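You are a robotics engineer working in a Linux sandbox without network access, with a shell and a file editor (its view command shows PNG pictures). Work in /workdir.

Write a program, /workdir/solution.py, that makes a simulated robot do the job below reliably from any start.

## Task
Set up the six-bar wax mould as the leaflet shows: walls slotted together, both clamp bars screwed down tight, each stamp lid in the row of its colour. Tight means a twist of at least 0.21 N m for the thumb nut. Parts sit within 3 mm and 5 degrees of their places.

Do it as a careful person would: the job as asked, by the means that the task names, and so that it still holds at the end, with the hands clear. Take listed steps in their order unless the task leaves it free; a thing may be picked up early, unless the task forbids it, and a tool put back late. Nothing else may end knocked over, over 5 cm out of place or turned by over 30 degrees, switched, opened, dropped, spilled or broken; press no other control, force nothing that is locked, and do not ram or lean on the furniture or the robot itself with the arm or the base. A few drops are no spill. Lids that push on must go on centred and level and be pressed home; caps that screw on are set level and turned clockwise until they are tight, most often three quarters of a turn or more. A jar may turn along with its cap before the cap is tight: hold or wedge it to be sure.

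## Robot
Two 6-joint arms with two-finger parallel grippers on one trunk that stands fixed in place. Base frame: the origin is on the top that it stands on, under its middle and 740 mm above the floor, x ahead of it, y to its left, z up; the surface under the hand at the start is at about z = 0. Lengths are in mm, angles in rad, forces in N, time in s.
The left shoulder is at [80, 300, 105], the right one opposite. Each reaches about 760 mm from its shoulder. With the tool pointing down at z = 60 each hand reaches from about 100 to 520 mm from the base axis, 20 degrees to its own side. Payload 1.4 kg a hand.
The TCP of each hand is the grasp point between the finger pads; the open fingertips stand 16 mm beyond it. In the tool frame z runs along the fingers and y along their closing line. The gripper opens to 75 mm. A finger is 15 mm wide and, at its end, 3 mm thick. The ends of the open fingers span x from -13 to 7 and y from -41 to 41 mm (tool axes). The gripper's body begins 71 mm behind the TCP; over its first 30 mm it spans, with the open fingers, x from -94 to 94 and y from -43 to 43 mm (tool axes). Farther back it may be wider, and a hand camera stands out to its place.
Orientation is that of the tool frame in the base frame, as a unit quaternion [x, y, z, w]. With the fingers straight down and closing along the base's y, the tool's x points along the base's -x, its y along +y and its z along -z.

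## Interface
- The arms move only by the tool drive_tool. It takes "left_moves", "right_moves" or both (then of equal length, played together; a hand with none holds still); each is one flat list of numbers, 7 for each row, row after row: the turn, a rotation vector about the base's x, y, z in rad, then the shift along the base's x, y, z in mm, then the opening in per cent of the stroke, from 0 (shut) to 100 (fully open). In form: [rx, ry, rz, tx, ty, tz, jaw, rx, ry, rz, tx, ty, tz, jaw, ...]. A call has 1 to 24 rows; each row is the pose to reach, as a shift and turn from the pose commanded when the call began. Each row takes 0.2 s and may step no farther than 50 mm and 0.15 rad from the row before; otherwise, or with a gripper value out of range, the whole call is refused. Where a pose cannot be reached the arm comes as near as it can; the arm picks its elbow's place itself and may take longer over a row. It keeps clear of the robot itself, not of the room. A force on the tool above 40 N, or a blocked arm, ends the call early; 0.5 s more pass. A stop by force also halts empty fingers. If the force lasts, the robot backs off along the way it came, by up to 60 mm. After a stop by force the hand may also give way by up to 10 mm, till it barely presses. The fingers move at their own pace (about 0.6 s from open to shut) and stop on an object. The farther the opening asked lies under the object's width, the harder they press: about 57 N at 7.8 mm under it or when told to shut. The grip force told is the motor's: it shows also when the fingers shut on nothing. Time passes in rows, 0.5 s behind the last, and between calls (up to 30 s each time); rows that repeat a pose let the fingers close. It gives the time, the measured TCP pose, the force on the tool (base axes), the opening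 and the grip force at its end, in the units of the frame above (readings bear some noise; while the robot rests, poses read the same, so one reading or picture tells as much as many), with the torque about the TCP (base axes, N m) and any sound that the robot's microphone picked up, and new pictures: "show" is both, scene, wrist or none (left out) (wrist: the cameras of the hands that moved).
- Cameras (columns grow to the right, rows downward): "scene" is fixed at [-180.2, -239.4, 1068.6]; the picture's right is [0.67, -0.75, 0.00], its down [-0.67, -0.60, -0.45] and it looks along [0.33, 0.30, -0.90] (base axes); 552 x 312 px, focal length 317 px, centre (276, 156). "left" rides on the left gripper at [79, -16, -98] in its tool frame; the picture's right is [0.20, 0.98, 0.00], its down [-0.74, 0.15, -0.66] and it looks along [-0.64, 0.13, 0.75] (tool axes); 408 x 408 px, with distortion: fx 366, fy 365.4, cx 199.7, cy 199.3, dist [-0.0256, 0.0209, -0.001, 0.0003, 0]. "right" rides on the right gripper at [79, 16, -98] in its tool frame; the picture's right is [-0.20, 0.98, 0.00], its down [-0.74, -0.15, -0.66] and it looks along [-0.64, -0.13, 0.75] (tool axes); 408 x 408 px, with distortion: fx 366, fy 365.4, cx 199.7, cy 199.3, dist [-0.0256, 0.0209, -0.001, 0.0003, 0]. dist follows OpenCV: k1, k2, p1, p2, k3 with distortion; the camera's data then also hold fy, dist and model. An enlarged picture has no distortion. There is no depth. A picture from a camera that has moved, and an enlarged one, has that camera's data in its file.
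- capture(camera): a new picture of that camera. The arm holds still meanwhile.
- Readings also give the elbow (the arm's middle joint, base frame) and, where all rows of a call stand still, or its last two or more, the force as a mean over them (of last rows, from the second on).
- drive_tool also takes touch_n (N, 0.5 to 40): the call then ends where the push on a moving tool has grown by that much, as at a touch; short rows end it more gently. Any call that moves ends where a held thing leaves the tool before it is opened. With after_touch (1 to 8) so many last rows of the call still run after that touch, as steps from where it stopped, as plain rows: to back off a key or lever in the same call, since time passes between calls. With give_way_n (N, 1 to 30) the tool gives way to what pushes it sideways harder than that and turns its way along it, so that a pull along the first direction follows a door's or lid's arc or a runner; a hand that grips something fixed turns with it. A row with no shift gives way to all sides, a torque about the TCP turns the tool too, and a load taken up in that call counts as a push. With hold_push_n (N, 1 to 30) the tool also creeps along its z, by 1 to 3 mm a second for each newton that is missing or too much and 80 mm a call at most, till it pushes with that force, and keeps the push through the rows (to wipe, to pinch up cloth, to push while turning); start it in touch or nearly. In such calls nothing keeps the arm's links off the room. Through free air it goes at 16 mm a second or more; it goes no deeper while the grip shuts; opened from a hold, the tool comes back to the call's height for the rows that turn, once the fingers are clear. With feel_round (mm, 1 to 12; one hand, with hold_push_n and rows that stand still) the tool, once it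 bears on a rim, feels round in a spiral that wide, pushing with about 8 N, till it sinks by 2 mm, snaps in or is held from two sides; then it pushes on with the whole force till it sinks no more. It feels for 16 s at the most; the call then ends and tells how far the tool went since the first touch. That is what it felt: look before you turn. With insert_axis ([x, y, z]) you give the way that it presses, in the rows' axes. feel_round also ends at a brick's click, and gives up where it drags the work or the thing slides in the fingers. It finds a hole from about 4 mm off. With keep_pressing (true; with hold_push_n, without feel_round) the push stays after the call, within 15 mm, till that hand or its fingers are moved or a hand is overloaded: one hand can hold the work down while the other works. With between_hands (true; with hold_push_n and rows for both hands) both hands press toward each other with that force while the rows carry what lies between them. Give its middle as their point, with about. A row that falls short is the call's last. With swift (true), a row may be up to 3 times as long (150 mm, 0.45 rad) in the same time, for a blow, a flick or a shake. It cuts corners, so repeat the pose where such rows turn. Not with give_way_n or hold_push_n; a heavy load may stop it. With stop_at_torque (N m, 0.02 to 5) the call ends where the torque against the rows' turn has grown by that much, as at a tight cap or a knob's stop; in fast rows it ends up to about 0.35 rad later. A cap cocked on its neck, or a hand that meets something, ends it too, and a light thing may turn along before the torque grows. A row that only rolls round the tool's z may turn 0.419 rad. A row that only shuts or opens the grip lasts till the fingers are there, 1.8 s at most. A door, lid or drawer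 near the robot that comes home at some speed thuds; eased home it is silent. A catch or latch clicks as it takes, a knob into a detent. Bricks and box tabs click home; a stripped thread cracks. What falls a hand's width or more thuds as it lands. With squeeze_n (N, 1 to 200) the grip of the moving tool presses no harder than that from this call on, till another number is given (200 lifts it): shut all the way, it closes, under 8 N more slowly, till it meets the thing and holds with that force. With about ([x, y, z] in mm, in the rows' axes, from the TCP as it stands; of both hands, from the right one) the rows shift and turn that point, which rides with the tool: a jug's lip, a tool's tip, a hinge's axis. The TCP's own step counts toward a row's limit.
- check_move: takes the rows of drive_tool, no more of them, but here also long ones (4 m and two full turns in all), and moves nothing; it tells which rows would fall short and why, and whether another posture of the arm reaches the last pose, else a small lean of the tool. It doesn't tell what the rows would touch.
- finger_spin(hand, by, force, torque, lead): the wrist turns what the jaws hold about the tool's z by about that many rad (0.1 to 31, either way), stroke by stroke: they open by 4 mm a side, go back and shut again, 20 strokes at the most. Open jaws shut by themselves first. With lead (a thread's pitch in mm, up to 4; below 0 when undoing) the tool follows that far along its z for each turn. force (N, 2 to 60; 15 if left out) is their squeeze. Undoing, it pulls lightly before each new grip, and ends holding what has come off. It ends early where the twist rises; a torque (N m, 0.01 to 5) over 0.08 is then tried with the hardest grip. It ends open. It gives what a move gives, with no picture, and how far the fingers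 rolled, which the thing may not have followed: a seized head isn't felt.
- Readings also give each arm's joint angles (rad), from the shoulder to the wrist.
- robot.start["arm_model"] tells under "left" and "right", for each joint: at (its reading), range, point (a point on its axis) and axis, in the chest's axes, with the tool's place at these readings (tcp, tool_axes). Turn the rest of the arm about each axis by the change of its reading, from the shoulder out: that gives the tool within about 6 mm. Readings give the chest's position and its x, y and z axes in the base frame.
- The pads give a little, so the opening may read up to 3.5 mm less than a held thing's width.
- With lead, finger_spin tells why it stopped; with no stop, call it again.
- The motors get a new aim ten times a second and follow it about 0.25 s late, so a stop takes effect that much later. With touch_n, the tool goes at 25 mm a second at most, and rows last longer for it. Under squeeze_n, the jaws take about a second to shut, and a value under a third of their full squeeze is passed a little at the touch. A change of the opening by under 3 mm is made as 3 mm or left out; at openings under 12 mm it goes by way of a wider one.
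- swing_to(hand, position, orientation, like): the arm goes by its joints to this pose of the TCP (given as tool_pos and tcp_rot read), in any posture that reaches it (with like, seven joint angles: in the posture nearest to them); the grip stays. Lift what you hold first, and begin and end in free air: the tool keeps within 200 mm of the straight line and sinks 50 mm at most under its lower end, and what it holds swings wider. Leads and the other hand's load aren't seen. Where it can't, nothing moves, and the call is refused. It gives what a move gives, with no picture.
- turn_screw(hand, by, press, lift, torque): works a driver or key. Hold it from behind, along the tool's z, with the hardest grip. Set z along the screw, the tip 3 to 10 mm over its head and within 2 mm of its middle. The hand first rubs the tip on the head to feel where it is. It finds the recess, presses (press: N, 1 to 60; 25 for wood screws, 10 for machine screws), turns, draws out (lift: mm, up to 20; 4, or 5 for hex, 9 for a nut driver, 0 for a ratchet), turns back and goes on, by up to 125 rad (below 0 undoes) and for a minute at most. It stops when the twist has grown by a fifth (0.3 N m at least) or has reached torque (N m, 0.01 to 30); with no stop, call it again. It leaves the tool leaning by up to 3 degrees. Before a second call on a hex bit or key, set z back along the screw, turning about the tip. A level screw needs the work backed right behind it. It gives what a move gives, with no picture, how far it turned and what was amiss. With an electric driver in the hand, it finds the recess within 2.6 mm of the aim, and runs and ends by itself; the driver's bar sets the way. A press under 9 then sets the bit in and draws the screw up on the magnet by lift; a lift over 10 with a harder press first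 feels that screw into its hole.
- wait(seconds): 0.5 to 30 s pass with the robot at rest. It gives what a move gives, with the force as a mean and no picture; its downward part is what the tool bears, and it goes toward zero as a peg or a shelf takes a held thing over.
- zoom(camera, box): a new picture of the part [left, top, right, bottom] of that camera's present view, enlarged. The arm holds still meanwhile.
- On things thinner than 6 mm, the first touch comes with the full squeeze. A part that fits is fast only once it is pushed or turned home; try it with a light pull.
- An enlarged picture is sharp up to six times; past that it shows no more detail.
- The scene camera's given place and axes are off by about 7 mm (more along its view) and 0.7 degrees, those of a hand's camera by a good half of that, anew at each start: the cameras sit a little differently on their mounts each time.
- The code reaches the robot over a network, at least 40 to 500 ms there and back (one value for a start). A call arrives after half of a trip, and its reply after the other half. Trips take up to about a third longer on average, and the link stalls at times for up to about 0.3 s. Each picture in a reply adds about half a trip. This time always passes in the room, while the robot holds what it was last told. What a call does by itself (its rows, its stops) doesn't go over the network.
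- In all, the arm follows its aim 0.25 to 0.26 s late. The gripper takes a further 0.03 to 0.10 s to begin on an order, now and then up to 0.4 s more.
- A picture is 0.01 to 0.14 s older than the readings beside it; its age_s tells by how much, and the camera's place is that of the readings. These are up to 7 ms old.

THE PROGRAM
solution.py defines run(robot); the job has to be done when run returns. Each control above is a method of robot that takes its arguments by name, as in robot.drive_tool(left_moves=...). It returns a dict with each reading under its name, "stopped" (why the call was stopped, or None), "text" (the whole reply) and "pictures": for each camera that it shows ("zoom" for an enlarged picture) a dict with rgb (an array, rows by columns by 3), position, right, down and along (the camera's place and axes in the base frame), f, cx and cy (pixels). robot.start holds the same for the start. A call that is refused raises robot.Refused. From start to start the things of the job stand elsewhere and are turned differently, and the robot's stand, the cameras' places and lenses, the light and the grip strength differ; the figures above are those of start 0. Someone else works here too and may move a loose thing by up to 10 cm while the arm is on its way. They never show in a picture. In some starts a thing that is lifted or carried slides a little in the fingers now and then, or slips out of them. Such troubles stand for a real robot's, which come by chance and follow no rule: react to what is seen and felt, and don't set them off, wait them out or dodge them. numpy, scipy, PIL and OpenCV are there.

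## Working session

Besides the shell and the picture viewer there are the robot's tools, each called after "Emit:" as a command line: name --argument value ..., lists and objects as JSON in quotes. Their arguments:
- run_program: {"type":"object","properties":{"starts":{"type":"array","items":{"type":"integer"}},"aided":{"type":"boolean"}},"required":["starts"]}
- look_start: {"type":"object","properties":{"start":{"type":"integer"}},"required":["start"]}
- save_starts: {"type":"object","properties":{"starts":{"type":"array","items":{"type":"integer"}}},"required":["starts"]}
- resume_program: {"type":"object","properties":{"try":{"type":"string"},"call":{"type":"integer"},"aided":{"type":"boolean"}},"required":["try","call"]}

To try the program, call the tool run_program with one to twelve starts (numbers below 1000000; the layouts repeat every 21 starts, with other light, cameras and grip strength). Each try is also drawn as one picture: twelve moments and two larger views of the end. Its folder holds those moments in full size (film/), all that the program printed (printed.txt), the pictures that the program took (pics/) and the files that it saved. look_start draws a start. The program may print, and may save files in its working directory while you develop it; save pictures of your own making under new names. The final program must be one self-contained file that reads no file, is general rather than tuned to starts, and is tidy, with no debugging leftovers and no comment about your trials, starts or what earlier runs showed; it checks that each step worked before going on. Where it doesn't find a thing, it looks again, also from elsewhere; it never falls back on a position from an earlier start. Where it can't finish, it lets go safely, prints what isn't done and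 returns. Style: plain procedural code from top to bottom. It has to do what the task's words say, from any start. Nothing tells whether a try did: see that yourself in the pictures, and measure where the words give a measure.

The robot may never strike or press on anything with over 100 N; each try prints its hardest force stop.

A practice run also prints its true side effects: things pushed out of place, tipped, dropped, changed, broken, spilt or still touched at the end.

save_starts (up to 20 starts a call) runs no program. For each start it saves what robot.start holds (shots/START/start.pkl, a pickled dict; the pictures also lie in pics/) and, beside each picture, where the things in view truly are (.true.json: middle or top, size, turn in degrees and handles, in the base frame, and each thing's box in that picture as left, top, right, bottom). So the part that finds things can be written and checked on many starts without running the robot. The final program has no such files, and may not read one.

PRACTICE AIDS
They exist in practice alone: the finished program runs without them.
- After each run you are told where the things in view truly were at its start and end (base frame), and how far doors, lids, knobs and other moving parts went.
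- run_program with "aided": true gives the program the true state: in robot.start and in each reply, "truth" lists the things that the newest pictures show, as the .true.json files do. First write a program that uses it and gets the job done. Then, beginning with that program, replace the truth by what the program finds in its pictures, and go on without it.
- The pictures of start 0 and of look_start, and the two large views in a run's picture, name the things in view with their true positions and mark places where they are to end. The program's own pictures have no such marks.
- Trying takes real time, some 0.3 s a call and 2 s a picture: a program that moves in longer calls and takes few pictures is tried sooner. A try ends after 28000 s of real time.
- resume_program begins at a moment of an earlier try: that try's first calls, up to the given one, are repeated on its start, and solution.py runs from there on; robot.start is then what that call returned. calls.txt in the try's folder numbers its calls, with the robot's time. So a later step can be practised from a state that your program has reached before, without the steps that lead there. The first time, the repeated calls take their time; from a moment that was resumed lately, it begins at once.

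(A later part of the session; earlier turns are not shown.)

```bash
cd /workdir && ls && wc -l src/* && diff -rq src src_074; grep -n "def sight_thing" -A60 src/k_pick.py
```

```text
dev
pics
runs
shots
solution.py
src
src_044
src_046
src_057
src_068
src_069
src_074
start0
tmp
    77 src/a_geom.py
   178 src/b_fit.py
   179 src/c_models.py
    69 src/d_kin.py
   143 src/e_room.py
   246 src/f_move.py
   102 src/g_sight.py
   145 src/h_spot.py
   269 src/i_survey.py
   201 src/j_plan.py
   199 src/k_pick.py
   217 src/l_place.py
   141 src/m_main.py
  2166 total
Files src/a_geom.py and src_074/a_geom.py differ
Files src/c_models.py and src_074/c_models.py differ
Files src/e_room.py and src_074/e_room.py differ
Files src/h_spot.py and src_074/h_spot.py differ
Files src/i_survey.py and src_074/i_survey.py differ
Files src/j_plan.py and src_074/j_plan.py differ
Files src/m_main.py and src_074/m_main.py differ
12:def sight_thing(job, view, thing, shift, turn):
13-    """Fits a thing near its known place. False if it isn't there."""
14-    kind, others = thing["kind"], neighbours(job, thing, thing["T"])
15-    if thing["level"] is None:
16-        doubts = doubt(thing["T"], thing["T"], [shift] * 3, [1.5, 1.5, turn * (kind != "nut")])
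17-        fits = [fit([view], MODELS[kind], thing["T"], doubts, others)]
18-    else:
19-        guess = levelled(thing["T"], thing["T"][2, 3])
20-        starts = [(guess, shift)] + [(guess @ flat(0, side), 2) for side in (0, -7, 7) if shift > 2]
21-        fits = [fit_part([view], kind, T, reach, turn, others) for T, reach in starts]
22-        fits = [found for found in fits if suits(view, thing, found["T"]) > -0.03]
23-    fits = [found for found in fits if found["met"] > 0.55 and found["count"] >= 14]
24-    if fits:
25-        thing["T"] = max(fits, key=lambda found: found["met"] + suits(view, thing, found["T"]) / 2)["T"]
26-    return bool(fits)
27-
28-
29-def sight_held(job, view):
30-    """Fits the held part between the pads. False if it isn't seen there."""
31-    arm = view["arm"]
32-    kind = arm["held"]["kind"]
33-    guess = view["tool"] @ centred(arm["grip"], kind)
34-    for slip in (1, 4):
35-        doubts = doubt(guess, view["tool"] @ pose(PAD), [slip, 0.4, slip], [0.3, 0.7 * slip, 0.3])
36-        doubts = np.hstack([doubts, doubt(guess, guess, [0] * 3, [0, 0, 1.5 * slip * (kind == "lid")])])
37-        found = fit([view], MODELS[kind], guess, doubts, [(job["mould"], job["plate"])])
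38-        if found["met"] > 0.8:
39-            arm["grip"] = inverse(view["tool"]) @ found["T"]
40-            return True
41-    return False
42-
43-
44-def held_at(arm):
45-    return tool_of(arm) @ arm["grip"]
46-
47-
48-def above(arm, tool, most, way=UP):
49-    """The highest pose over this one that the arm reaches, up to `most`."""
50-    heights = [height for height in np.arange(most, 30, -10) if solve(arm, raised(tool, height, way))[1] > 3]
51-    return raised(tool, max(heights, default=30), way)
52-
53-
54-def stand_off(job, arm, tool, way):
55-    """A free pose well clear of this one from which the camera shows what lies between the fingers here."""
56-    boxes, best = obstacles(job, arm), (-np.inf, above(arm, tool, 90, way))
57-    for height, back in product((90, 70, 50, 30), (0, 30, 60)):
58-        T = raised(tool, height, way) @ pose((0, 0, -back))
59-        q, spare = solve(arm, T)
60-        sight = carry(inverse(T @ arm["mount"]) @ tool, PAD)
61-        if spare > 3 and np.abs(sight[:2]).max() < 0.43 * sight[2]:
62-            halfway = solve(arm, nudge(T, gap(T, raised(tool, 28, way)) / 2))[0]
63-            room = min(room_at(arm, q, boxes, arm["jaw"]), room_at(arm, halfway, boxes, arm["jaw"]) + 10)
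64-            merit = min(room, 30) + min(gap(tool, T)[:3] @ way, 90) / 4 - back / 10
65-            best = max(best, (merit, T), key=lambda option: option[0])
66-    return best[1]
67-
68-
69-def centred(grip, kind):
70-    """The pose of a part in the tool's frame once the pads have closed on it."""
71-    if kind in GRIP_SPOTS:
72-        turn = Rotation.align_vectors([(0, np.sign(grip[1, 1]), 0)], [grip[:3, 1]])[0].as_rotvec()
```

```bash
cd /workdir && cp tmp/final_069.py solution.py && cat src/a_geom.py src/b_fit.py src/c_models.py
```

```text
"""Sets up the six-bar wax mould: walls, clamp bars, thumb nuts, stamp lids.

Every part is found by fitting a model of its edges to the pictures. A held part and the mould
are fitted in the same picture of the hand's camera, and the hand is moved by their difference.
Lengths are in mm; a pose is a 4 x 4 matrix in the base frame.
"""
from functools import cache, partial
from itertools import chain, islice, product

import cv2
import numpy as np
from scipy.linalg import block_diag
from scipy.ndimage import gaussian_filter1d
from scipy.optimize import linear_sum_assignment
from scipy.spatial import ConvexHull
from scipy.spatial.transform import Rotation

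DEG = np.pi / 180
UP = np.array([0.0, 0.0, 1.0])


# ---------------------------------------------------------------- poses

def pose(shift=(0, 0, 0), turn=(0, 0, 0)):
    T = np.eye(4)
    T[:3, :3] = Rotation.from_rotvec(turn).as_matrix()
    T[:3, 3] = shift
    return T


def flat(x, y, z=0.0, yaw=0.0):
    return pose((x, y, z), (0, 0, yaw))


def inverse(T):
    S = np.eye(4)
    S[:3, :3] = T[:3, :3].T
    S[:3, 3] = -T[:3, :3].T @ T[:3, 3]
    return S


def carry(T, points):
    return np.asarray(points, float) @ T[:3, :3].T + T[:3, 3]


def nudge(T, twist):
    """Shifts T and turns it about its own origin, both in base axes."""
    S = pose(T[:3, 3] + twist[:3], twist[3:])
    S[:3, :3] = S[:3, :3] @ T[:3, :3]
    return S


def gap(A, B):
    """The twist that takes A to B."""
    turn = Rotation.from_matrix(B[:3, :3] @ A[:3, :3].T).as_rotvec()
    return np.concatenate([B[:3, 3] - A[:3, 3], turn])


def raised(T, height, way=UP):
    return pose(height * way) @ T


def yaw_of(T):
    return np.arctan2(T[1, 0], T[0, 0])


def levelled(T, z):
    return flat(T[0, 3], T[1, 3], z, yaw_of(T))


def doubt(T, about, shift, turn):
    """The twists of T that one sigma of shift (mm) and turn (degrees) of the frame `about` give."""
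    axes = about[:3, :3]
    turns = axes * (np.asarray(turn, float) * DEG)
    swing = np.cross(turns.T, T[:3, 3] - about[:3, 3]).T
    return np.block([[axes * np.asarray(shift, float), swing], [np.zeros((3, 3)), turns]])


# ---------------------------------------------------------------- fitting a model to pictures

def make_view(picture, camera):
    """A picture without distortion, with the pose of its camera."""
    rgb = np.ascontiguousarray(picture["rgb"], dtype=np.uint8)
    f, centre = picture["f"], np.array([picture["cx"], picture["cy"]]) - 0.5
    if picture.get("dist") is not None:
        lens = np.array([[f, 0, centre[0]], [0, picture.get("fy", f), centre[1]], [0, 0, 1]])
        ideal = np.array([[f, 0, centre[0]], [0, f, centre[1]], [0, 0, 1]])
        maps = cv2.initUndistortRectifyMap(lens, np.asarray(picture["dist"], float), None, ideal,
                                           rgb.shape[1::-1], cv2.CV_32FC1)
        rgb = cv2.remap(rgb, *maps, cv2.INTER_CUBIC, borderMode=cv2.BORDER_REPLICATE)
    return {"rgb": rgb, "f": f, "centre": centre, "T": camera, "size": np.array(rgb.shape[1::-1]), "blind": []}


def given_pose(picture):
    T = np.eye(4)
    axes = np.column_stack([picture["right"], picture["down"], picture["along"]])
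    T[:3, :3] = Rotation.from_matrix(axes).as_matrix()
    T[:3, 3] = picture["position"]
    return T


def project(view, points):
    local = carry(inverse(view["T"]), points)
    return local[..., :2] / np.maximum(local[..., 2:], 1e-3) * view["f"] + view["centre"]


def on_level(view, pixels, z):
    """Where the rays through these pixels meet the level z."""
    plane = (np.asarray(pixels, float) - view["centre"]) / view["f"]
    rays = np.concatenate([plane, np.ones_like(plane[..., :1])], -1) @ view["T"][:3, :3].T
    eye = view["T"][:3, 3]
    return eye + rays * (z - eye[2]) / np.minimum(rays[..., 2:], -1e-3)


def hidden(eye, points, bodies):
    """Which points lie behind one of the bodies, each a (model, pose)."""
    behind = np.zeros(len(points), bool)
    for model, T in bodies:
        back = inverse(T)
        start = carry(back, eye)
        rays = carry(back, points) - start
        for planes in model["solids"]:
            depth = -(planes[:, :3] @ start + planes[:, 3])
            rate = rays @ planes[:, :3].T
            cut = depth / np.where(np.abs(rate) < 1e-9, 1e-9, rate)
            enters = np.where(rate < -1e-9, cut, 0).max(1, initial=0)
            leaves = np.where(rate > -1e-9, cut, 1).min(1, initial=1)
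            behind |= enters < leaves
    return behind


def in_sight(view, points, bodies, border=3):
    pixels = project(view, points)
    seen = ((pixels > border) & (pixels < view["size"] - 1 - border)).all(1)
    seen &= carry(inverse(view["T"]), points)[:, 2] > 20
    seen[seen] = ~hidden(view["T"][:3, 3], points[seen], bodies + view["blind"])
    return seen


def edge_points(view, model, T, others, spacing):
    """Points on the edges that the view shows, about `spacing` pixels apart."""
    points, along = carry(T, model["points"]), model["along"] @ T[:3, :3].T
    sight = carry(inverse(T), view["T"][:3, 3]) - model["points"]
    facing = np.einsum("nij,nj->ni", model["faces"], sight) > 0
    shown = np.where(model["round"], facing[:, 0] != facing[:, 1], facing.any(1))
    stride = project(view, points + along) - project(view, points)
    length = np.linalg.norm(stride, axis=1) + 1e-9
    count = np.floor(np.cumsum(np.minimum(length / spacing, 1) * shown) + 1e-6)
    index = np.flatnonzero(np.diff(count, prepend=0) > 0)
    index = index[in_sight(view, points[index], [(model, T)] + others)]
    return index, points[index], stride[index] / length[index, None]


def edge_search(view, model, T, others, reach, spacing):
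    """For each edge point: the picture's edges across it, and how a twist of T moves it."""
    index, points, along = edge_points(view, model, T, others, spacing)
    steps = np.arange(-reach - 2, reach + 3, dtype=float)
    if not len(index):
        return np.zeros((0, 6)), np.zeros((0, len(steps) - 4)), np.zeros((0, len(steps) - 4)), index
    across = np.column_stack([-along[:, 1], along[:, 0]])
    lines = project(view, points)[:, None] + across[:, None] * steps[:, None]
    smooth, tone = cv2.GaussianBlur(view["rgb"].astype(np.float32), (0, 0), 0.6), 0
    for side in (-2, -1, 0, 1, 2):
        grid = (lines + side * along[:, None]).astype(np.float32)
        tone = tone + cv2.remap(smooth, grid, None, cv2.INTER_LINEAR, borderMode=cv2.BORDER_REPLICATE) / 5
    rise = (tone[:, 2:] - tone[:, :-2]) / 2
    slope, contrast = np.linalg.norm(rise, axis=2), np.linalg.norm(40 * rise / (tone[:, 1:-1] + 25), axis=2)
    before, here, after = slope[:, :-2], slope[:, 1:-1], slope[:, 2:]
    floor = 2 * np.quantile(contrast, 0.3) + 0.15
    strength = np.maximum(contrast[:, 1:-1] - floor, 0) * ((here >= before) & (here > after))
    strength = strength / (strength + floor + 0.8)
    place = steps[2:-2] + np.clip(0.5 * (after - before) / np.maximum(2 * here - before - after, 1e-6), -0.5, 0.5)
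    local = carry(inverse(view["T"]), points)
    lean = -(across * local[:, :2]).sum(1) / local[:, 2]
    pull = np.column_stack([across, lean]) * view["f"] / local[:, 2:] @ view["T"][:3, :3].T
    return np.hstack([pull, np.cross(points - T[:3, 3], pull)]), place, strength, index


def say_of(moves):
    """Weights that give the few edges across a long part a say beside the many along it."""
    leverage = np.einsum("ni,ni->n", moves @ np.linalg.inv(moves.T @ moves + 30 * np.eye(6)), moves) ** 0.6
    return leverage / leverage.sum()


def agreement(moves, strength, steps, blur):
    """For each of the steps, how well the moved edges meet the picture's."""
    reach = strength.shape[1] // 2
    field = np.pad(np.minimum(gaussian_filter1d(strength, blur, axis=1) * blur * 2.5, 0.8), ((0, 0), (1, 1)))
    at = np.clip(np.rint(steps @ moves.T) + reach + 1, 0, 2 * reach + 2).astype(int)
    return field[np.arange(len(moves)), at] @ say_of(moves)


def best_guess(moves, strength, start):
    """Searches all that the doubt allows for the pose whose edges meet most of the picture's."""
    random = np.random.default_rng(0)
    pool = np.vstack([start, 1.3 * random.standard_normal((1500, 6))])
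    scatter = np.sqrt((moves ** 2).sum(1).mean())
    stiffness, ways = np.linalg.eigh(moves.T @ moves / len(moves))
    for blur in np.geomspace(max(scatter / 3, 1.5), 1.0, 6):
        score = agreement(moves, strength, pool - start, blur) - 0.004 * (pool ** 2).sum(1)
        best = pool[np.argsort(-score)[:30]]
        stride = np.minimum(0.6 * blur / np.sqrt(np.maximum(stiffness, 1e-9)), 0.5)
        jumps = (random.standard_normal((600, 6)) * random.uniform(0.2, 1, (600, 1)) * stride) @ ways.T
        pool = np.vstack([best, np.repeat(best, 20, axis=0) + jumps])
    return best[0]


def best_slide(moves, strength, start, ways):
    """Searches along each of the ways, in which a long part slides without its long edges moving."""
    steps = np.vstack([np.outer(np.linspace(-5, 5, 301), way / np.linalg.norm(way)) for way in ways.T])
    score = agreement(moves, strength, steps, 1.0) - 0.002 * ((start + steps) ** 2).sum(1)
    return start + steps[np.argmax(score)]


def polish(moves, place, strength, start, widths):
    """Least squares on the nearest edges. Returns the result, its information and each point's weight."""
    z = start
    for width in np.repeat(widths, 3):
        miss = place - (moves @ (z - start))[:, None]
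        share = strength * np.exp(-0.5 * (miss / width) ** 2)
        share /= share.sum(1, keepdims=True) + 0.08
        weight = share.sum(1)
        sure = np.eye(6) + 0.7 * (moves.T * weight) @ moves
        z = z + np.linalg.solve(sure, 0.7 * moves.T @ (share * miss).sum(1) - z)
    return z, sure, weight


def fit(views, model, guess, doubts, others=()):
    """The model's pose in views of one camera. Returns it with its scatter, and the share of edges that it meets:
    of all, and of those that lie across its x or y."""
    spread, ways = np.linalg.eigh(doubts @ doubts.T + 1e-12 * np.eye(6))
    basis, z = ways * np.sqrt(np.abs(spread)), np.zeros(6)
    moves = edge_search(views[0], model, guess, list(others), 1, 10)[0] @ basis
    wide = int(np.clip(3 * np.quantile(np.linalg.norm(moves, axis=1), 0.8), 6, 70)) if len(moves) else 6
    stages = (("search", wide), ("search", max(wide // 3, 6)), ("rough", 6), ("slide", wide), ("rough", 6),
              ("near", 6), ("fine", 6))
    for stage, reach in stages:
        T = nudge(guess, basis @ z)
        used = views if stage in ("near", "fine") else views[:1]
        found = [edge_search(view, model, T, list(others), reach, 7 if stage == "search" else 5) for view in used]
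        moves, place, strength = (np.vstack([part[k] for part in found]) for k in range(3))
        slides, moves = (moves[:, :3] @ T[:3, :2]) ** 2, moves @ basis
        if len(moves) < 8:
            return {"T": guess, "cov": basis @ basis.T, "count": 0, "met": 0.0, "across": 0.0}
        if stage == "search":
            z = best_guess(moves, strength, z)
        elif stage == "slide":
            z = best_slide(moves, strength, z, np.linalg.solve(basis, np.vstack([T[:3, :2], np.zeros((3, 2))])))
        else:
            widths = {"rough": (2, 1.5, 1.2), "near": (2.5, 1.8, 1.3, 1), "fine": (1, 0.8, 0.8)}[stage]
            z, sure, weight = polish(moves, place, strength, z, widths)
    met = weight > 0.5
    return {"T": nudge(guess, basis @ z), "cov": basis @ np.linalg.inv(sure) @ basis.T, "count": len(moves),
            "met": met @ say_of(moves), "across": (met @ slides / (slides.sum(0) + 1e-9)).min()}


# ---------------------------------------------------------------- models of the parts

def edge(start, end, face_a=UP, face_b=UP, rounded=False):
    """Sample points of one edge, with the normals of the two faces that meet there."""
    start, end = np.array(start, float), np.array(end, float)
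    length = np.linalg.norm(end - start)
    margin = 0.7 if length > 4 else 0.0
    count = max(int(length / 0.7), 1)
    step = (end - start) * (1 - 2 * margin / length) / count
    points = start + (end - start) * margin / length + step * (np.arange(count)[:, None] + 0.5)
    return {"points": points, "along": np.tile(step, (count, 1)), "round": np.full(count, rounded),
            "faces": np.tile(np.array([face_a, face_b], float), (count, 1, 1)), "solids": []}


def solid(corners, shrink=0.25):
    """A convex piece that hides what lies behind it."""
    planes = np.unique(ConvexHull(corners).equations.round(5), axis=0) + [0, 0, 0, shrink]
    return {"points": np.zeros((0, 3)), "along": np.zeros((0, 3)), "round": np.zeros(0, bool),
            "faces": np.zeros((0, 2, 3)), "solids": [planes]}


def corners_of(xs, ys, zs):
    return np.array([(x, y, z) for x in xs for y in ys for z in zs], float)


def block(xs, ys, zs):
    return solid(corners_of(xs, ys, zs))


def join(pieces):
    model = {key: np.concatenate([piece[key] for piece in pieces]) for key in ("points", "along", "round", "faces")}
    model["solids"] = [planes for piece in pieces for planes in piece["solids"]]
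    return model


def placed(model, T):
    turn = T[:3, :3].T
    solids = [np.column_stack([p[:, :3] @ turn, p[:, 3] - p[:, :3] @ turn @ T[:3, 3]]) for p in model["solids"]]
    return {"points": carry(T, model["points"]), "along": model["along"] @ turn, "round": model["round"],
            "faces": model["faces"] @ turn, "solids": solids}


def prism(outline, low, high, rounded=False, rims=(True, True), sides=True):
    """The edges of an upright prism on an anticlockwise outline; a clockwise one makes a hole."""
    outline = np.array(outline, float)
    ahead = np.roll(outline, -1, axis=0)
    normals = np.cross(np.pad(ahead - outline, ((0, 0), (0, 1))), UP)
    pieces = []
    for z, cap, wanted in zip((low, high), (-UP, UP), rims):
        if wanted:
            pieces += [edge([*a, z], [*b, z], normal, cap) for a, b, normal in zip(outline, ahead, normals)]
    if sides:
        pieces += [edge([*a, low], [*a, high], normals[k - 1], normals[k], rounded) for k, a in enumerate(outline)]
    return join(pieces)


def oblong(half_x, half_y, x=0.0, y=0.0):
    return np.array([(-1, -1), (1, -1), (1, 1), (-1, 1)]) * [half_x, half_y] + [x, y]


def circle(radius, x=0.0, y=0.0, count=40):
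    angles = np.arange(count) * 2 * np.pi / count
    return np.column_stack([x + radius * np.cos(angles), y + radius * np.sin(angles)])


def drawn(outline, z):
    """An outline on a level face."""
    return join([edge([*a, z], [*b, z]) for a, b in zip(outline, np.roll(outline, -1, axis=0))])


def peg(radius, low, high, x=0.0, y=0.0, rims=(True, True)):
    body = [(*point, z) for point in circle(radius, x, y, 10) for z in (low, high)]
    return join([prism(circle(radius, x, y), low, high, True, rims), solid(body)])


PLATE_TOP, GROOVE_FLOOR, WALL_TOP, STUD_TOP = 16.0, 10.0, 44.0, 64.0
BAR_SEAT, NUT_SEAT, LID_SEAT = 38.0, 50.0, 38.0
GROOVES, NOTCHES, STUDS = (-63.0, 0.0, 63.0), (-135.0, -45.0, 45.0, 135.0), (-78.0, 78.0)
ROWS, LABEL_X = (-90.0, 0.0, 90.0), -100.3


def plate_model():
    half_x, half_y, slot_x, slot_y = 109.5, 164.7, 4.4, 151.4
    pieces = [prism(oblong(half_x, half_y), 0, PLATE_TOP)]
    for x in GROOVES:
        slot = oblong(slot_x, slot_y, x)
        pieces += [prism(slot[::-1], GROOVE_FLOOR, PLATE_TOP, rims=(False, True), sides=False),
                   drawn(slot, GROOVE_FLOOR)]
    banks = [-half_x] + [x + side for x in GROOVES for side in (-slot_x, slot_x)] + [half_x]
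    pieces += [block(banks[k:k + 2], (-half_y, half_y), (0, PLATE_TOP)) for k in (0, 2, 4, 6)]
    pieces += [block((-half_x, half_x), (s * slot_y, s * half_y), (0, PLATE_TOP)) for s in (-1, 1)]
    pieces += [drawn(oblong(7.6, 34.9, LABEL_X, y), PLATE_TOP) for y in ROWS]
    pieces += [peg(3.8, PLATE_TOP, STUD_TOP - 0.5, x, 0, (False, True)) for x in STUDS]
    pieces += [peg(4.8, PLATE_TOP, PLATE_TOP + 1.5, x, y, (False, True)) for x, y in oblong(99, 155)]
    return join(pieces)


def notched(notches):
    """Corners of a wall's notches as (place along the wall, depth)."""
    return [(x + side, depth) for x in notches
            for side, depth in ((-6.4, 0), (-4.4, 2.5), (-4.4, 14.5), (4.4, 14.5), (4.4, 2.5), (6.4, 0))]


def wall_model(outline, blocks):
    edges = placed(prism(outline, -4, 4), pose(turn=(np.pi / 2, 0, 0)))
    return join([edges] + [block(xs, (-4, 4), zs) for xs, zs in blocks])


def long_wall_model():
    outline = [(-151, 0), (151, 0), (151, 34)] + [(x, 34 - d) for x, d in notched(NOTCHES)[::-1]] + [(-151, 34)]
    teeth = [-151] + [x + side for x in NOTCHES for side in (-4.4, 4.4)] + [151]
    model = wall_model(outline, [((-151, 151), (0, 19.5))])
    tops = [np.vstack([corners_of((a, b), (-4, 4), (19, 31.5)), corners_of((a + 2, b - 2), (-4, 4), (34,))])
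            for a, b in zip(teeth[::2], teeth[1::2])]
    return join([model] + [solid(top) for top in tops])


def short_wall_model():
    outline = [(-89, 0)] + notched(GROOVES) + [(89, 0)]
    outline += [(89, 22), (67.4, 22), (67.4, 28), (-67.4, 28), (-67.4, 22), (-89, 22)]
    teeth = [-89] + [x + side for x in GROOVES for side in (-4.4, 4.4)] + [89]
    model = wall_model(outline, [((-89, 89), (14.5, 22)), ((-67.4, 67.4), (21, 28))])
    feet = [np.vstack([corners_of((a, b), (-4, 4), (2.5, 15)), corners_of((a + 2, b - 2), (-4, 4), (0,))])
            for a, b in zip(teeth[::2], teeth[1::2])]
    return join([model] + [solid(foot) for foot in feet])


def bar_model():
    """Only its outline shows, and a side that is seen at a grazing angle mirrors the background."""
    edges = prism(oblong(147, 9.95), 0, 12)
    edges["round"][:] = True
    edges["faces"][..., 2] -= 0.22 * np.linalg.norm(edges["faces"][..., :2], axis=2)
    return join([edges, drawn(circle(5.0), 12), block((-147, 147), (-10, 10), (0, 12))])


def nut_model():
    head = prism(circle(13.85), 6.2, 16, True)
    chamfer = head["faces"][:, 1, 2] > 0.5
    outward = head["faces"][chamfer, 0]
    head["faces"][chamfer, 1] = outward / np.linalg.norm(outward, axis=1, keepdims=True) + UP
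    body = solid([(*point, z) for point in circle(13.85, count=10) for z in (5, 16)])
    return join([head, body, drawn(circle(12.85), 17), drawn(circle(4.5), 16.2)])


def lid_model():
    return join([prism(oblong(43.5, 30), 6, 10), block((-43.5, 43.5), (-30, 30), (6, 10)), peg(9, 10, 31.5)])


MODELS = {"plate": plate_model(), "long wall": long_wall_model(), "short wall": short_wall_model(),
          "bar": bar_model(), "nut": nut_model(), "lid": lid_model()}
WALLS = ("long wall", "short wall")

# A part that has fallen over counts as a kind of its own; this gives the part, and its pose in that kind's frame.
FALLEN = {"flat long wall": ("long wall", pose((0, -17, 4), (-np.pi / 2, 0, 0))),
          "flat short wall": ("short wall", pose((0, -14, 4), (-np.pi / 2, 0, 0))),
          "upturned nut": ("nut", pose((0, 0, 17), (np.pi, 0, 0))),
          "rolled nut": ("nut", pose((-11.6, 0, 13.6), (0, np.pi / 2, 0))),
          "leaning nut": ("nut", pose((-8.75, 0, 7.1), (0, 52 * DEG, 0)))}
COLLAR = join([peg(9, 0, 6.2, rims=(True, False)), placed(drawn(circle(4.5), 0), pose(turn=(np.pi, 0, 0)))])
MODELS |= {kind: placed(join([MODELS[part]] + [COLLAR] * (part == "nut")), T) for kind, (part, T) in FALLEN.items()}

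# The least turn about the upright, in degrees, after which a kind looks the same.
SYMMETRY = dict.fromkeys(MODELS, 180) | dict.fromkeys(FALLEN, 360) | {"nut": 15, "upturned nut": 15}

# The width of each kind between the pads.
WIDTHS = {"long wall": 8.0, "short wall": 8.0, "bar": 20.0, "nut": 27.0, "lid": 17.5,
          "flat long wall": 34.0, "flat short wall": 28.0, "upturned nut": 27.0, "rolled nut": 27.0,
          "leaning nut": 27.0}


def part_of(kind):
    return FALLEN[kind][0] if kind in FALLEN else kind


def twins(kind, T):
    """The poses that look the same as T."""
    return [T @ flat(0, 0, 0, turn * DEG) for turn in range(0, 360, SYMMETRY[kind])]
```

```bash
cd /workdir && cat src/k_pick.py src/m_main.py
```

```text
# ---------------------------------------------------------------- taking and letting go

def neighbours(job, thing, T):
    """The models of what may hide a part of this thing at T."""
    loose = [other for other in job["things"] if other is not thing and not other["set"]]
    near = [other for other in loose if np.linalg.norm(other["T"][:3, 3] - T[:3, 3]) < 300]
    return [(MODELS[other["kind"]], other["T"]) for other in near] + [(job["mould"], job["plate"])]


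def sight_thing(job, view, thing, shift, turn):
    """Fits a thing near its known place. False if it isn't there."""
    kind, others = thing["kind"], neighbours(job, thing, thing["T"])
    if thing["level"] is None:
        doubts = doubt(thing["T"], thing["T"], [shift] * 3, [1.5, 1.5, turn * (kind != "nut")])
        fits = [fit([view], MODELS[kind], thing["T"], doubts, others)]
    else:
        guess = levelled(thing["T"], thing["T"][2, 3])
        starts = [(guess, shift)] + [(guess @ flat(0, side), 2) for side in (0, -7, 7) if shift > 2]
        fits = [fit_part([view], kind, T, reach, turn, others) for T, reach in starts]
        fits = [found for found in fits if suits(view, thing, found["T"]) > -0.03]
    fits = [found for found in fits if found["met"] > 0.55 and found["count"] >= 14]
    if fits:
        thing["T"] = max(fits, key=lambda found: found["met"] + suits(view, thing, found["T"]) / 2)["T"]
    return bool(fits)


def sight_held(job, view):
    """Fits the held part between the pads. False if it isn't seen there."""
    arm = view["arm"]
    kind = arm["held"]["kind"]
    guess = view["tool"] @ centred(arm["grip"], kind)
    for slip in (1, 4):
        doubts = doubt(guess, view["tool"] @ pose(PAD), [slip, 0.4, slip], [0.3, 0.7 * slip, 0.3])
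        doubts = np.hstack([doubts, doubt(guess, guess, [0] * 3, [0, 0, 1.5 * slip * (kind == "lid")])])
        found = fit([view], MODELS[kind], guess, doubts, [(job["mould"], job["plate"])])
        if found["met"] > 0.8:
            arm["grip"] = inverse(view["tool"]) @ found["T"]
            return True
    return False


def held_at(arm):
    return tool_of(arm) @ arm["grip"]


def above(arm, tool, most, way=UP):
    """The highest pose over this one that the arm reaches, up to `most`."""
    heights = [height for height in np.arange(most, 30, -10) if solve(arm, raised(tool, height, way))[1] > 3]
    return raised(tool, max(heights, default=30), way)


def stand_off(job, arm, tool, way):
    """A free pose well clear of this one from which the camera shows what lies between the fingers here."""
    boxes, best = obstacles(job, arm), (-np.inf, above(arm, tool, 90, way))
    for height, back in product((90, 70, 50, 30), (0, 30, 60)):
        T = raised(tool, height, way) @ pose((0, 0, -back))
        q, spare = solve(arm, T)
        sight = carry(inverse(T @ arm["mount"]) @ tool, PAD)
        if spare > 3 and np.abs(sight[:2]).max() < 0.43 * sight[2]:
            halfway = solve(arm, nudge(T, gap(T, raised(tool, 28, way)) / 2))[0]
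            room = min(room_at(arm, q, boxes, arm["jaw"]), room_at(arm, halfway, boxes, arm["jaw"]) + 10)
            merit = min(room, 30) + min(gap(tool, T)[:3] @ way, 90) / 4 - back / 10
            best = max(best, (merit, T), key=lambda option: option[0])
    return best[1]


def centred(grip, kind):
    """The pose of a part in the tool's frame once the pads have closed on it."""
    if kind in GRIP_SPOTS:
        turn = Rotation.align_vectors([(0, np.sign(grip[1, 1]), 0)], [grip[:3, 1]])[0].as_rotvec()
        grip = pose(PAD, turn) @ pose(-PAD) @ grip
    else:
        grip = pose(PAD, (np.arcsin(grip[1, 2]) * np.sign(grip[2, 2]), 0, 0)) @ pose(-PAD) @ grip
    return pose((0, -grip[1, 3], 0)) @ grip


def close_in(job, arm, thing, grasp):
    """Lowers the open fingers round the thing, by sight. False if it isn't there or isn't reached."""
    glide(job, arm, thing["T"] @ raised(grasp, 28))
    if not sight_thing(job, look(job, arm), thing, 1.5, 0.8):
        return False
    settle(job, arm, thing["T"] @ raised(grasp, 26), within(1.5, 3, 1, 1.5))
    glide(job, arm, thing["T"] @ grasp, 8)
    if not sight_thing(job, look(job, arm), thing, 1.2, 0.6) or short_of(arm, thing["T"] @ grasp) > 10:
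        return False
    settle(job, arm, thing["T"] @ grasp, within(1.2, 1.2, 0.8, 1))
    return short_of(arm, thing["T"] @ grasp) < 4


def take(job, arm, thing, grasp):
    """Goes to the thing and grips it. False if it isn't reached, None if it isn't as it was thought to be."""
    kind, way = thing["kind"], thing["T"][:3, 2]
    opening, outcome = opening_for(kind, np.arcsin(grasp[2, 1])), False
    set_jaw(job, arm, opening)
    if not travel(job, arm, solve(arm, stand_off(job, arm, thing["T"] @ grasp, way))[0]):
        return False
    if not sight_thing(job, look(job, arm), thing, 5, 3):
        return None
    if "fall short" in verdict(job, arm, thing["T"] @ grasp):
        note_("BARRED")
        return False
    if close_in(job, arm, thing, grasp):
        set_jaw(job, arm, 0)
        note_("gripped", arm["opening"])
        if holds(arm, kind):
            arm["held"], arm["grip"] = thing, centred(inverse(tool_of(arm)) @ thing["T"], kind)
            return True
        outcome = False if thing["level"] is None else None
    back_off(job, arm, opening, way)
    return outcome


def pick(job, arm, thing, grasp):
    """Takes the thing and lifts it. False if it isn't reached, None if it is lost."""
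    outcome = take(job, arm, thing, grasp)
    if outcome:
        glide(job, arm, above(arm, tool_of(arm), 90))
        if dropped(arm):
            back_off(job, arm, opening_for(thing["kind"]))
            return None
    return outcome


def back_off(job, arm, opening, way=UP):
    """Opens the fingers a little and rises clear."""
    if arm["held"] is not None:
        arm["held"]["T"] = held_at(arm)
    arm["held"], arm["aim"] = None, arm["q"]
    set_jaw(job, arm, opening)
    glide(job, arm, above(arm, tool_of(arm), 70, way), 12)


def bring(job, arm, T):
    """Carries the held part to over the pose T. False if there is no way, or if the part was lost on it."""
    return not dropped(arm) and travel(job, arm, solve(arm, above(arm, T @ inverse(arm["grip"]), 70))[0])


def set_down(job, arm, spots):
    """Stands the held part on the first of the spots that it gets to, else where it was. False if it was lost."""
    thing = arm["held"]
    spot = next((spot for spot in [*spots, thing["T"]] if bring(job, arm, spot)), None)
    there = spot is not None
    if there:
        sight_held(job, look(job, arm))
        glide(job, arm, raised(spot, 8) @ inverse(arm["grip"]), 12)
        settle(job, arm, raised(spot, 8) @ inverse(arm["grip"]), within(3, 2, 0.8, 3))
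        bear(job, arm, between([(held_at(arm), 0 * UP), (spot, 0 * UP), (raised(spot, -3), -2 * UP)], (6, 5)))
        relax(job, arm)
        there, thing["level"] = not dropped(arm), level_of(job, thing["kind"], spot)
    back_off(job, arm, opening_for(thing["kind"]))
    return there


def put_aside(job, arm):
    """Stands the held part on a free spot of the bench. False if it was lost."""
    thing, around = arm["held"], (clutter(job, arm), robot_boxes(job, arm))
    spots = [twin for spot in islice(free_spots(job, thing, [arm["hand"]]), 20) for twin in twins(thing["kind"], spot)]
    costs = [effort(arm, spot @ inverse(arm["grip"]), around, opening_for(thing["kind"]), 3) for spot in spots]
    return set_down(job, arm, [spots[index] for index in np.argsort(costs)[:3] if np.isfinite(costs[index])])


def meetings(job, arm):
    """Ways to show the held flat wall to the other hand, best first: this arm's joint angles and that hand's grasp."""
    other, (kind, upright) = other_arm(job, arm), FALLEN[arm["held"]["kind"]]
    grip, boxes, options = arm["grip"] @ upright, clutter(job, arm) + TRUNK, []
    offers = [(twin @ grasp, cost) for twin in twins(kind, np.eye(4)) for grasp, cost in grasps(kind)]
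    offers = [(grasp, cost) for grasp, cost in offers if abs(carry(grasp, PAD)[0] - carry(inverse(grip), PAD)[0]) > 55]
    offers = sorted(offers, key=lambda offer: offer[1])[:40]
    for x, y, z, heading, tilt, roll in np.random.default_rng(0).uniform((230, -70, 150, -np.pi, -0.4, 0.6),
                                                                        (380, 70, 240, np.pi, 0.4, 1.0), (500, 6)):
        tool = pose((x, y, z)) @ attitude(heading, tilt) @ pose(turn=(-roll * np.sign(grip[1, 2]), 0, 0))
        q, spare = solve(arm, tool)
        if spare > 25 and room_at(arm, q, boxes, load=load_of(arm)) > 40:
            for grasp, cost in offers:
                (p, near), (_, far) = (solve(other, tool @ grip @ raised(grasp, height)) for height in (0, 90))
                if min(near, far) > 15:
                    options.append((cost + 60 / min(spare, near, far, 80), q, p, grasp))
    for _, q, p, grasp in sorted(options, key=lambda option: option[0]):
        if min(room_at(other, p, boxes + arm_boxes(arm, q)[:3]), room_at(arm, q, arm_boxes(other, p)[:3])) > 40:
            yield q, grasp


def hand_over(job, arm):
    """Passes the held flat wall to the other hand, which takes it by its faces and stands it on the bench."""
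    wall, other = arm["held"], other_arm(job, arm)
    lying, (kind, upright) = wall["kind"], FALLEN[wall["kind"]]
    for q, grasp in islice(meetings(job, arm), 0, 100, 25):
        if not dropped(arm) and travel(job, arm, q):
            sight_held(job, look(job, arm))
            wall.update(kind=kind, T=held_at(arm) @ upright, level=None)
            if take(job, other, wall, grasp):
                arm["held"] = None
                back_off(job, arm, opening_for(lying), held_at(arm)[:3, 2])
                park(job, arm)
                return put_aside(job, other)
            wall.update(kind=lying, T=held_at(arm))
    return put_aside(job, arm)


# ---------------------------------------------------------------- the job

def seated(job, arm, thing, goal):
    """Looks from the side whether the part is in its place. False if two views show it askew, None if unclear."""
    kind, model, misses = thing["kind"], MODELS[thing["kind"]], 0
    for distance in (240, 190, 300):
        place = job["plate"] @ goal
        view = view_of(job, arm, carry(place, (0, 0, 10)), (distance, 270, 340), yaw_of(place) + 90 * DEG)
        mould = None if view is None else sight_mould(job, view, [(model, place)])
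        if mould is not None:
            seat, others = mould @ goal, [(job["mould"], mould)]
            home = fit([view], model, seat, doubt(seat, seat, [1, 0.7, 0.5], [2, 0.2, 0.4]), others)
            askew = fit([view], model, raised(seat, 3), doubt(seat, seat, [1, 0.7, 2], [2, 0.8, 0.4]), others)
            found = home if home["met"] > askew["met"] - 0.06 else askew
            miss = carry(inverse(mould) @ found["T"], part_points(kind)) - carry(goal, part_points(kind))
            note_("seen %.2f %.2f" % (home["met"], askew["met"]), found["count"], miss.mean(0), "top %.1f" % miss[:, 2].max())
            if found["met"] > 0.6 and miss[:, 2].max() < 3 and np.linalg.norm(miss.mean(0)[:2]) < 3:
                return True
            if found["met"] > 0.6:
                thing["T"] = levelled(job["plate"] @ inverse(mould) @ found["T"], goal[2, 3] + 5)
                misses += 1
            if misses == 2:
                return False
    return None


def put_in(job, arm, end):
    """Brings the held part to its place in the mould and checks it. None if it was lost or had to be put aside."""
    thing, goal = arm["held"], inverse(job["plate"]) @ end
    kind = thing["kind"]
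    for _ in range(3):
        if not bring(job, arm, end):
            break
        if PUT[kind](job, arm, goal):
            back_off(job, arm, WIDTHS[kind] + (12 if kind == "nut" else 8))
            thing["level"] = None
            return kind == "nut" or seated(job, arm, thing, goal) is not False
        glide(job, arm, above(arm, tool_of(arm), 60), 10)
    put_aside(job, arm)
    return None


def choices(job, kind, colours):
    """Groups of parts that may fill a place: any that lies askew, else the upright ones, then each fallen one."""
    loose = [thing for thing in job["things"] if not thing["set"]]
    things = [thing for thing in loose if (part_of(thing["kind"]), thing["colours"]) == (kind, colours)]
    upright = [thing for thing in things if thing["kind"] == kind]
    askew = [[thing] for thing in things if thing["level"] is None]
    fallen = [[thing] for thing in things if thing["kind"] in FALLEN]
    return askew or [group for group in [upright] + fallen if group]


def plan(job, kind, colours, goal):
    """The next move toward filling this place. Where there is none, the parts are looked for anew from elsewhere."""
    searches = [(380, True), (310, False), (430, True), (340, False)]
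    while True:
        groups = choices(job, kind, colours)
        move = next(filter(None, (next_move(job, things, goal) for things in groups)), None)
        if move is not None or not searches:
            return move
        forget(job, sum(groups, []))
        search(job, None, *searches.pop(0))


def make_move(job, move):
    """True if the part is in its place, False if it stands elsewhere, None if it has to be looked for."""
    arm, thing = move["arm"], move["thing"]
    thing["T"] = move["start"]
    outcome = pick(job, arm, thing, move["grasp"])
    if not outcome:
        arm["failed"].append(move["start"] @ move["grasp"])
        return outcome
    if move["relay"]:
        return False if set_down(job, arm, [move["end"]]) else None
    if thing["kind"] in FALLEN:
        if part_of(thing["kind"]) in WALLS:
            hand_over(job, arm)
        else:
            set_down(job, arm, [move["end"]])
        return None
    if thing["kind"] == "nut" and abs(move["grasp"][2, 1]) > 0.01:
        return False if put_aside(job, arm) else None
    return put_in(job, arm, move["end"])


def fill(job, kind, colours, goal):
    """Gets a part of this kind and colour into this place of the mould. False if that can't be done."""
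    for _ in range(20):
        move = plan(job, kind, colours, goal)
        if move is None:
            return False
        note_move(job, move, goal)
        thing, outcome = move["thing"], make_move(job, move)
        note_outcome(job, move, outcome)
        if outcome is None and kind != "nut" and np.linalg.norm(gap(thing["T"], job["plate"] @ goal)[:2]) < 25:
            thing["level"] = None
            outcome = seated(job, move["arm"], thing, goal)
        if outcome:
            thing["T"], thing["set"] = job["plate"] @ goal, True
            job["mould"] = join([job["mould"], placed(MODELS[kind], goal)])
            return True
        if outcome is None:
            forget(job, [thing])
            search(job, thing["T"][:3, 3] * [1, 1, 0])
    return False


def places(job):
    """The leaflet's steps: kind, colours and pose in the plate's frame of each part."""
    across = 90 * DEG
    walls = [("long wall", flat(x, 0, GROOVE_FLOOR, across)) for x in GROOVES[::-1]]
    walls += [("short wall", flat(0, y, PLATE_TOP)) for y in NOTCHES]
    clamps = [(kind, flat(x, 0, z, across)) for kind, z in (("bar", BAR_SEAT), ("nut", NUT_SEAT)) for x in STUDS[::-1]]
    rows = list(zip(ROWS, job["rows"]))
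    lids = [("lid", colours, flat(x, y, LID_SEAT, across)) for x in (31.5, -31.5) for y, colours in rows]
    return [(kind, LOOKS[kind][0], goal) for kind, goal in walls + clamps] + lids


def build(job):
    """Does the leaflet's steps in their order, as far as it can."""
    for step in places(job) if survey(job) else ():
        if not fill(job, *step):
            break


def run(robot):
    job = {"robot": robot, "arms": [new_arm(robot, hand) for hand in HANDS], "mould": MODELS["plate"], "things": []}
    suppose(job, flat(300, 0))
    try:
        build(job)
    except robot.Refused as refusal:
        print("The robot refused a call:", refusal)
    for arm in job["arms"]:
        if arm["held"] is not None:
            put_aside(job, arm)
        park(job, arm)
    done = [thing["kind"] for thing in job["things"] if thing["set"]]
    left = [f"{count - done.count(kind)} x {kind}" for kind, count in STOCK.items() if done.count(kind) < count]
    print("Not in place: " + ", ".join(left) if left else "The mould is set up.")
```

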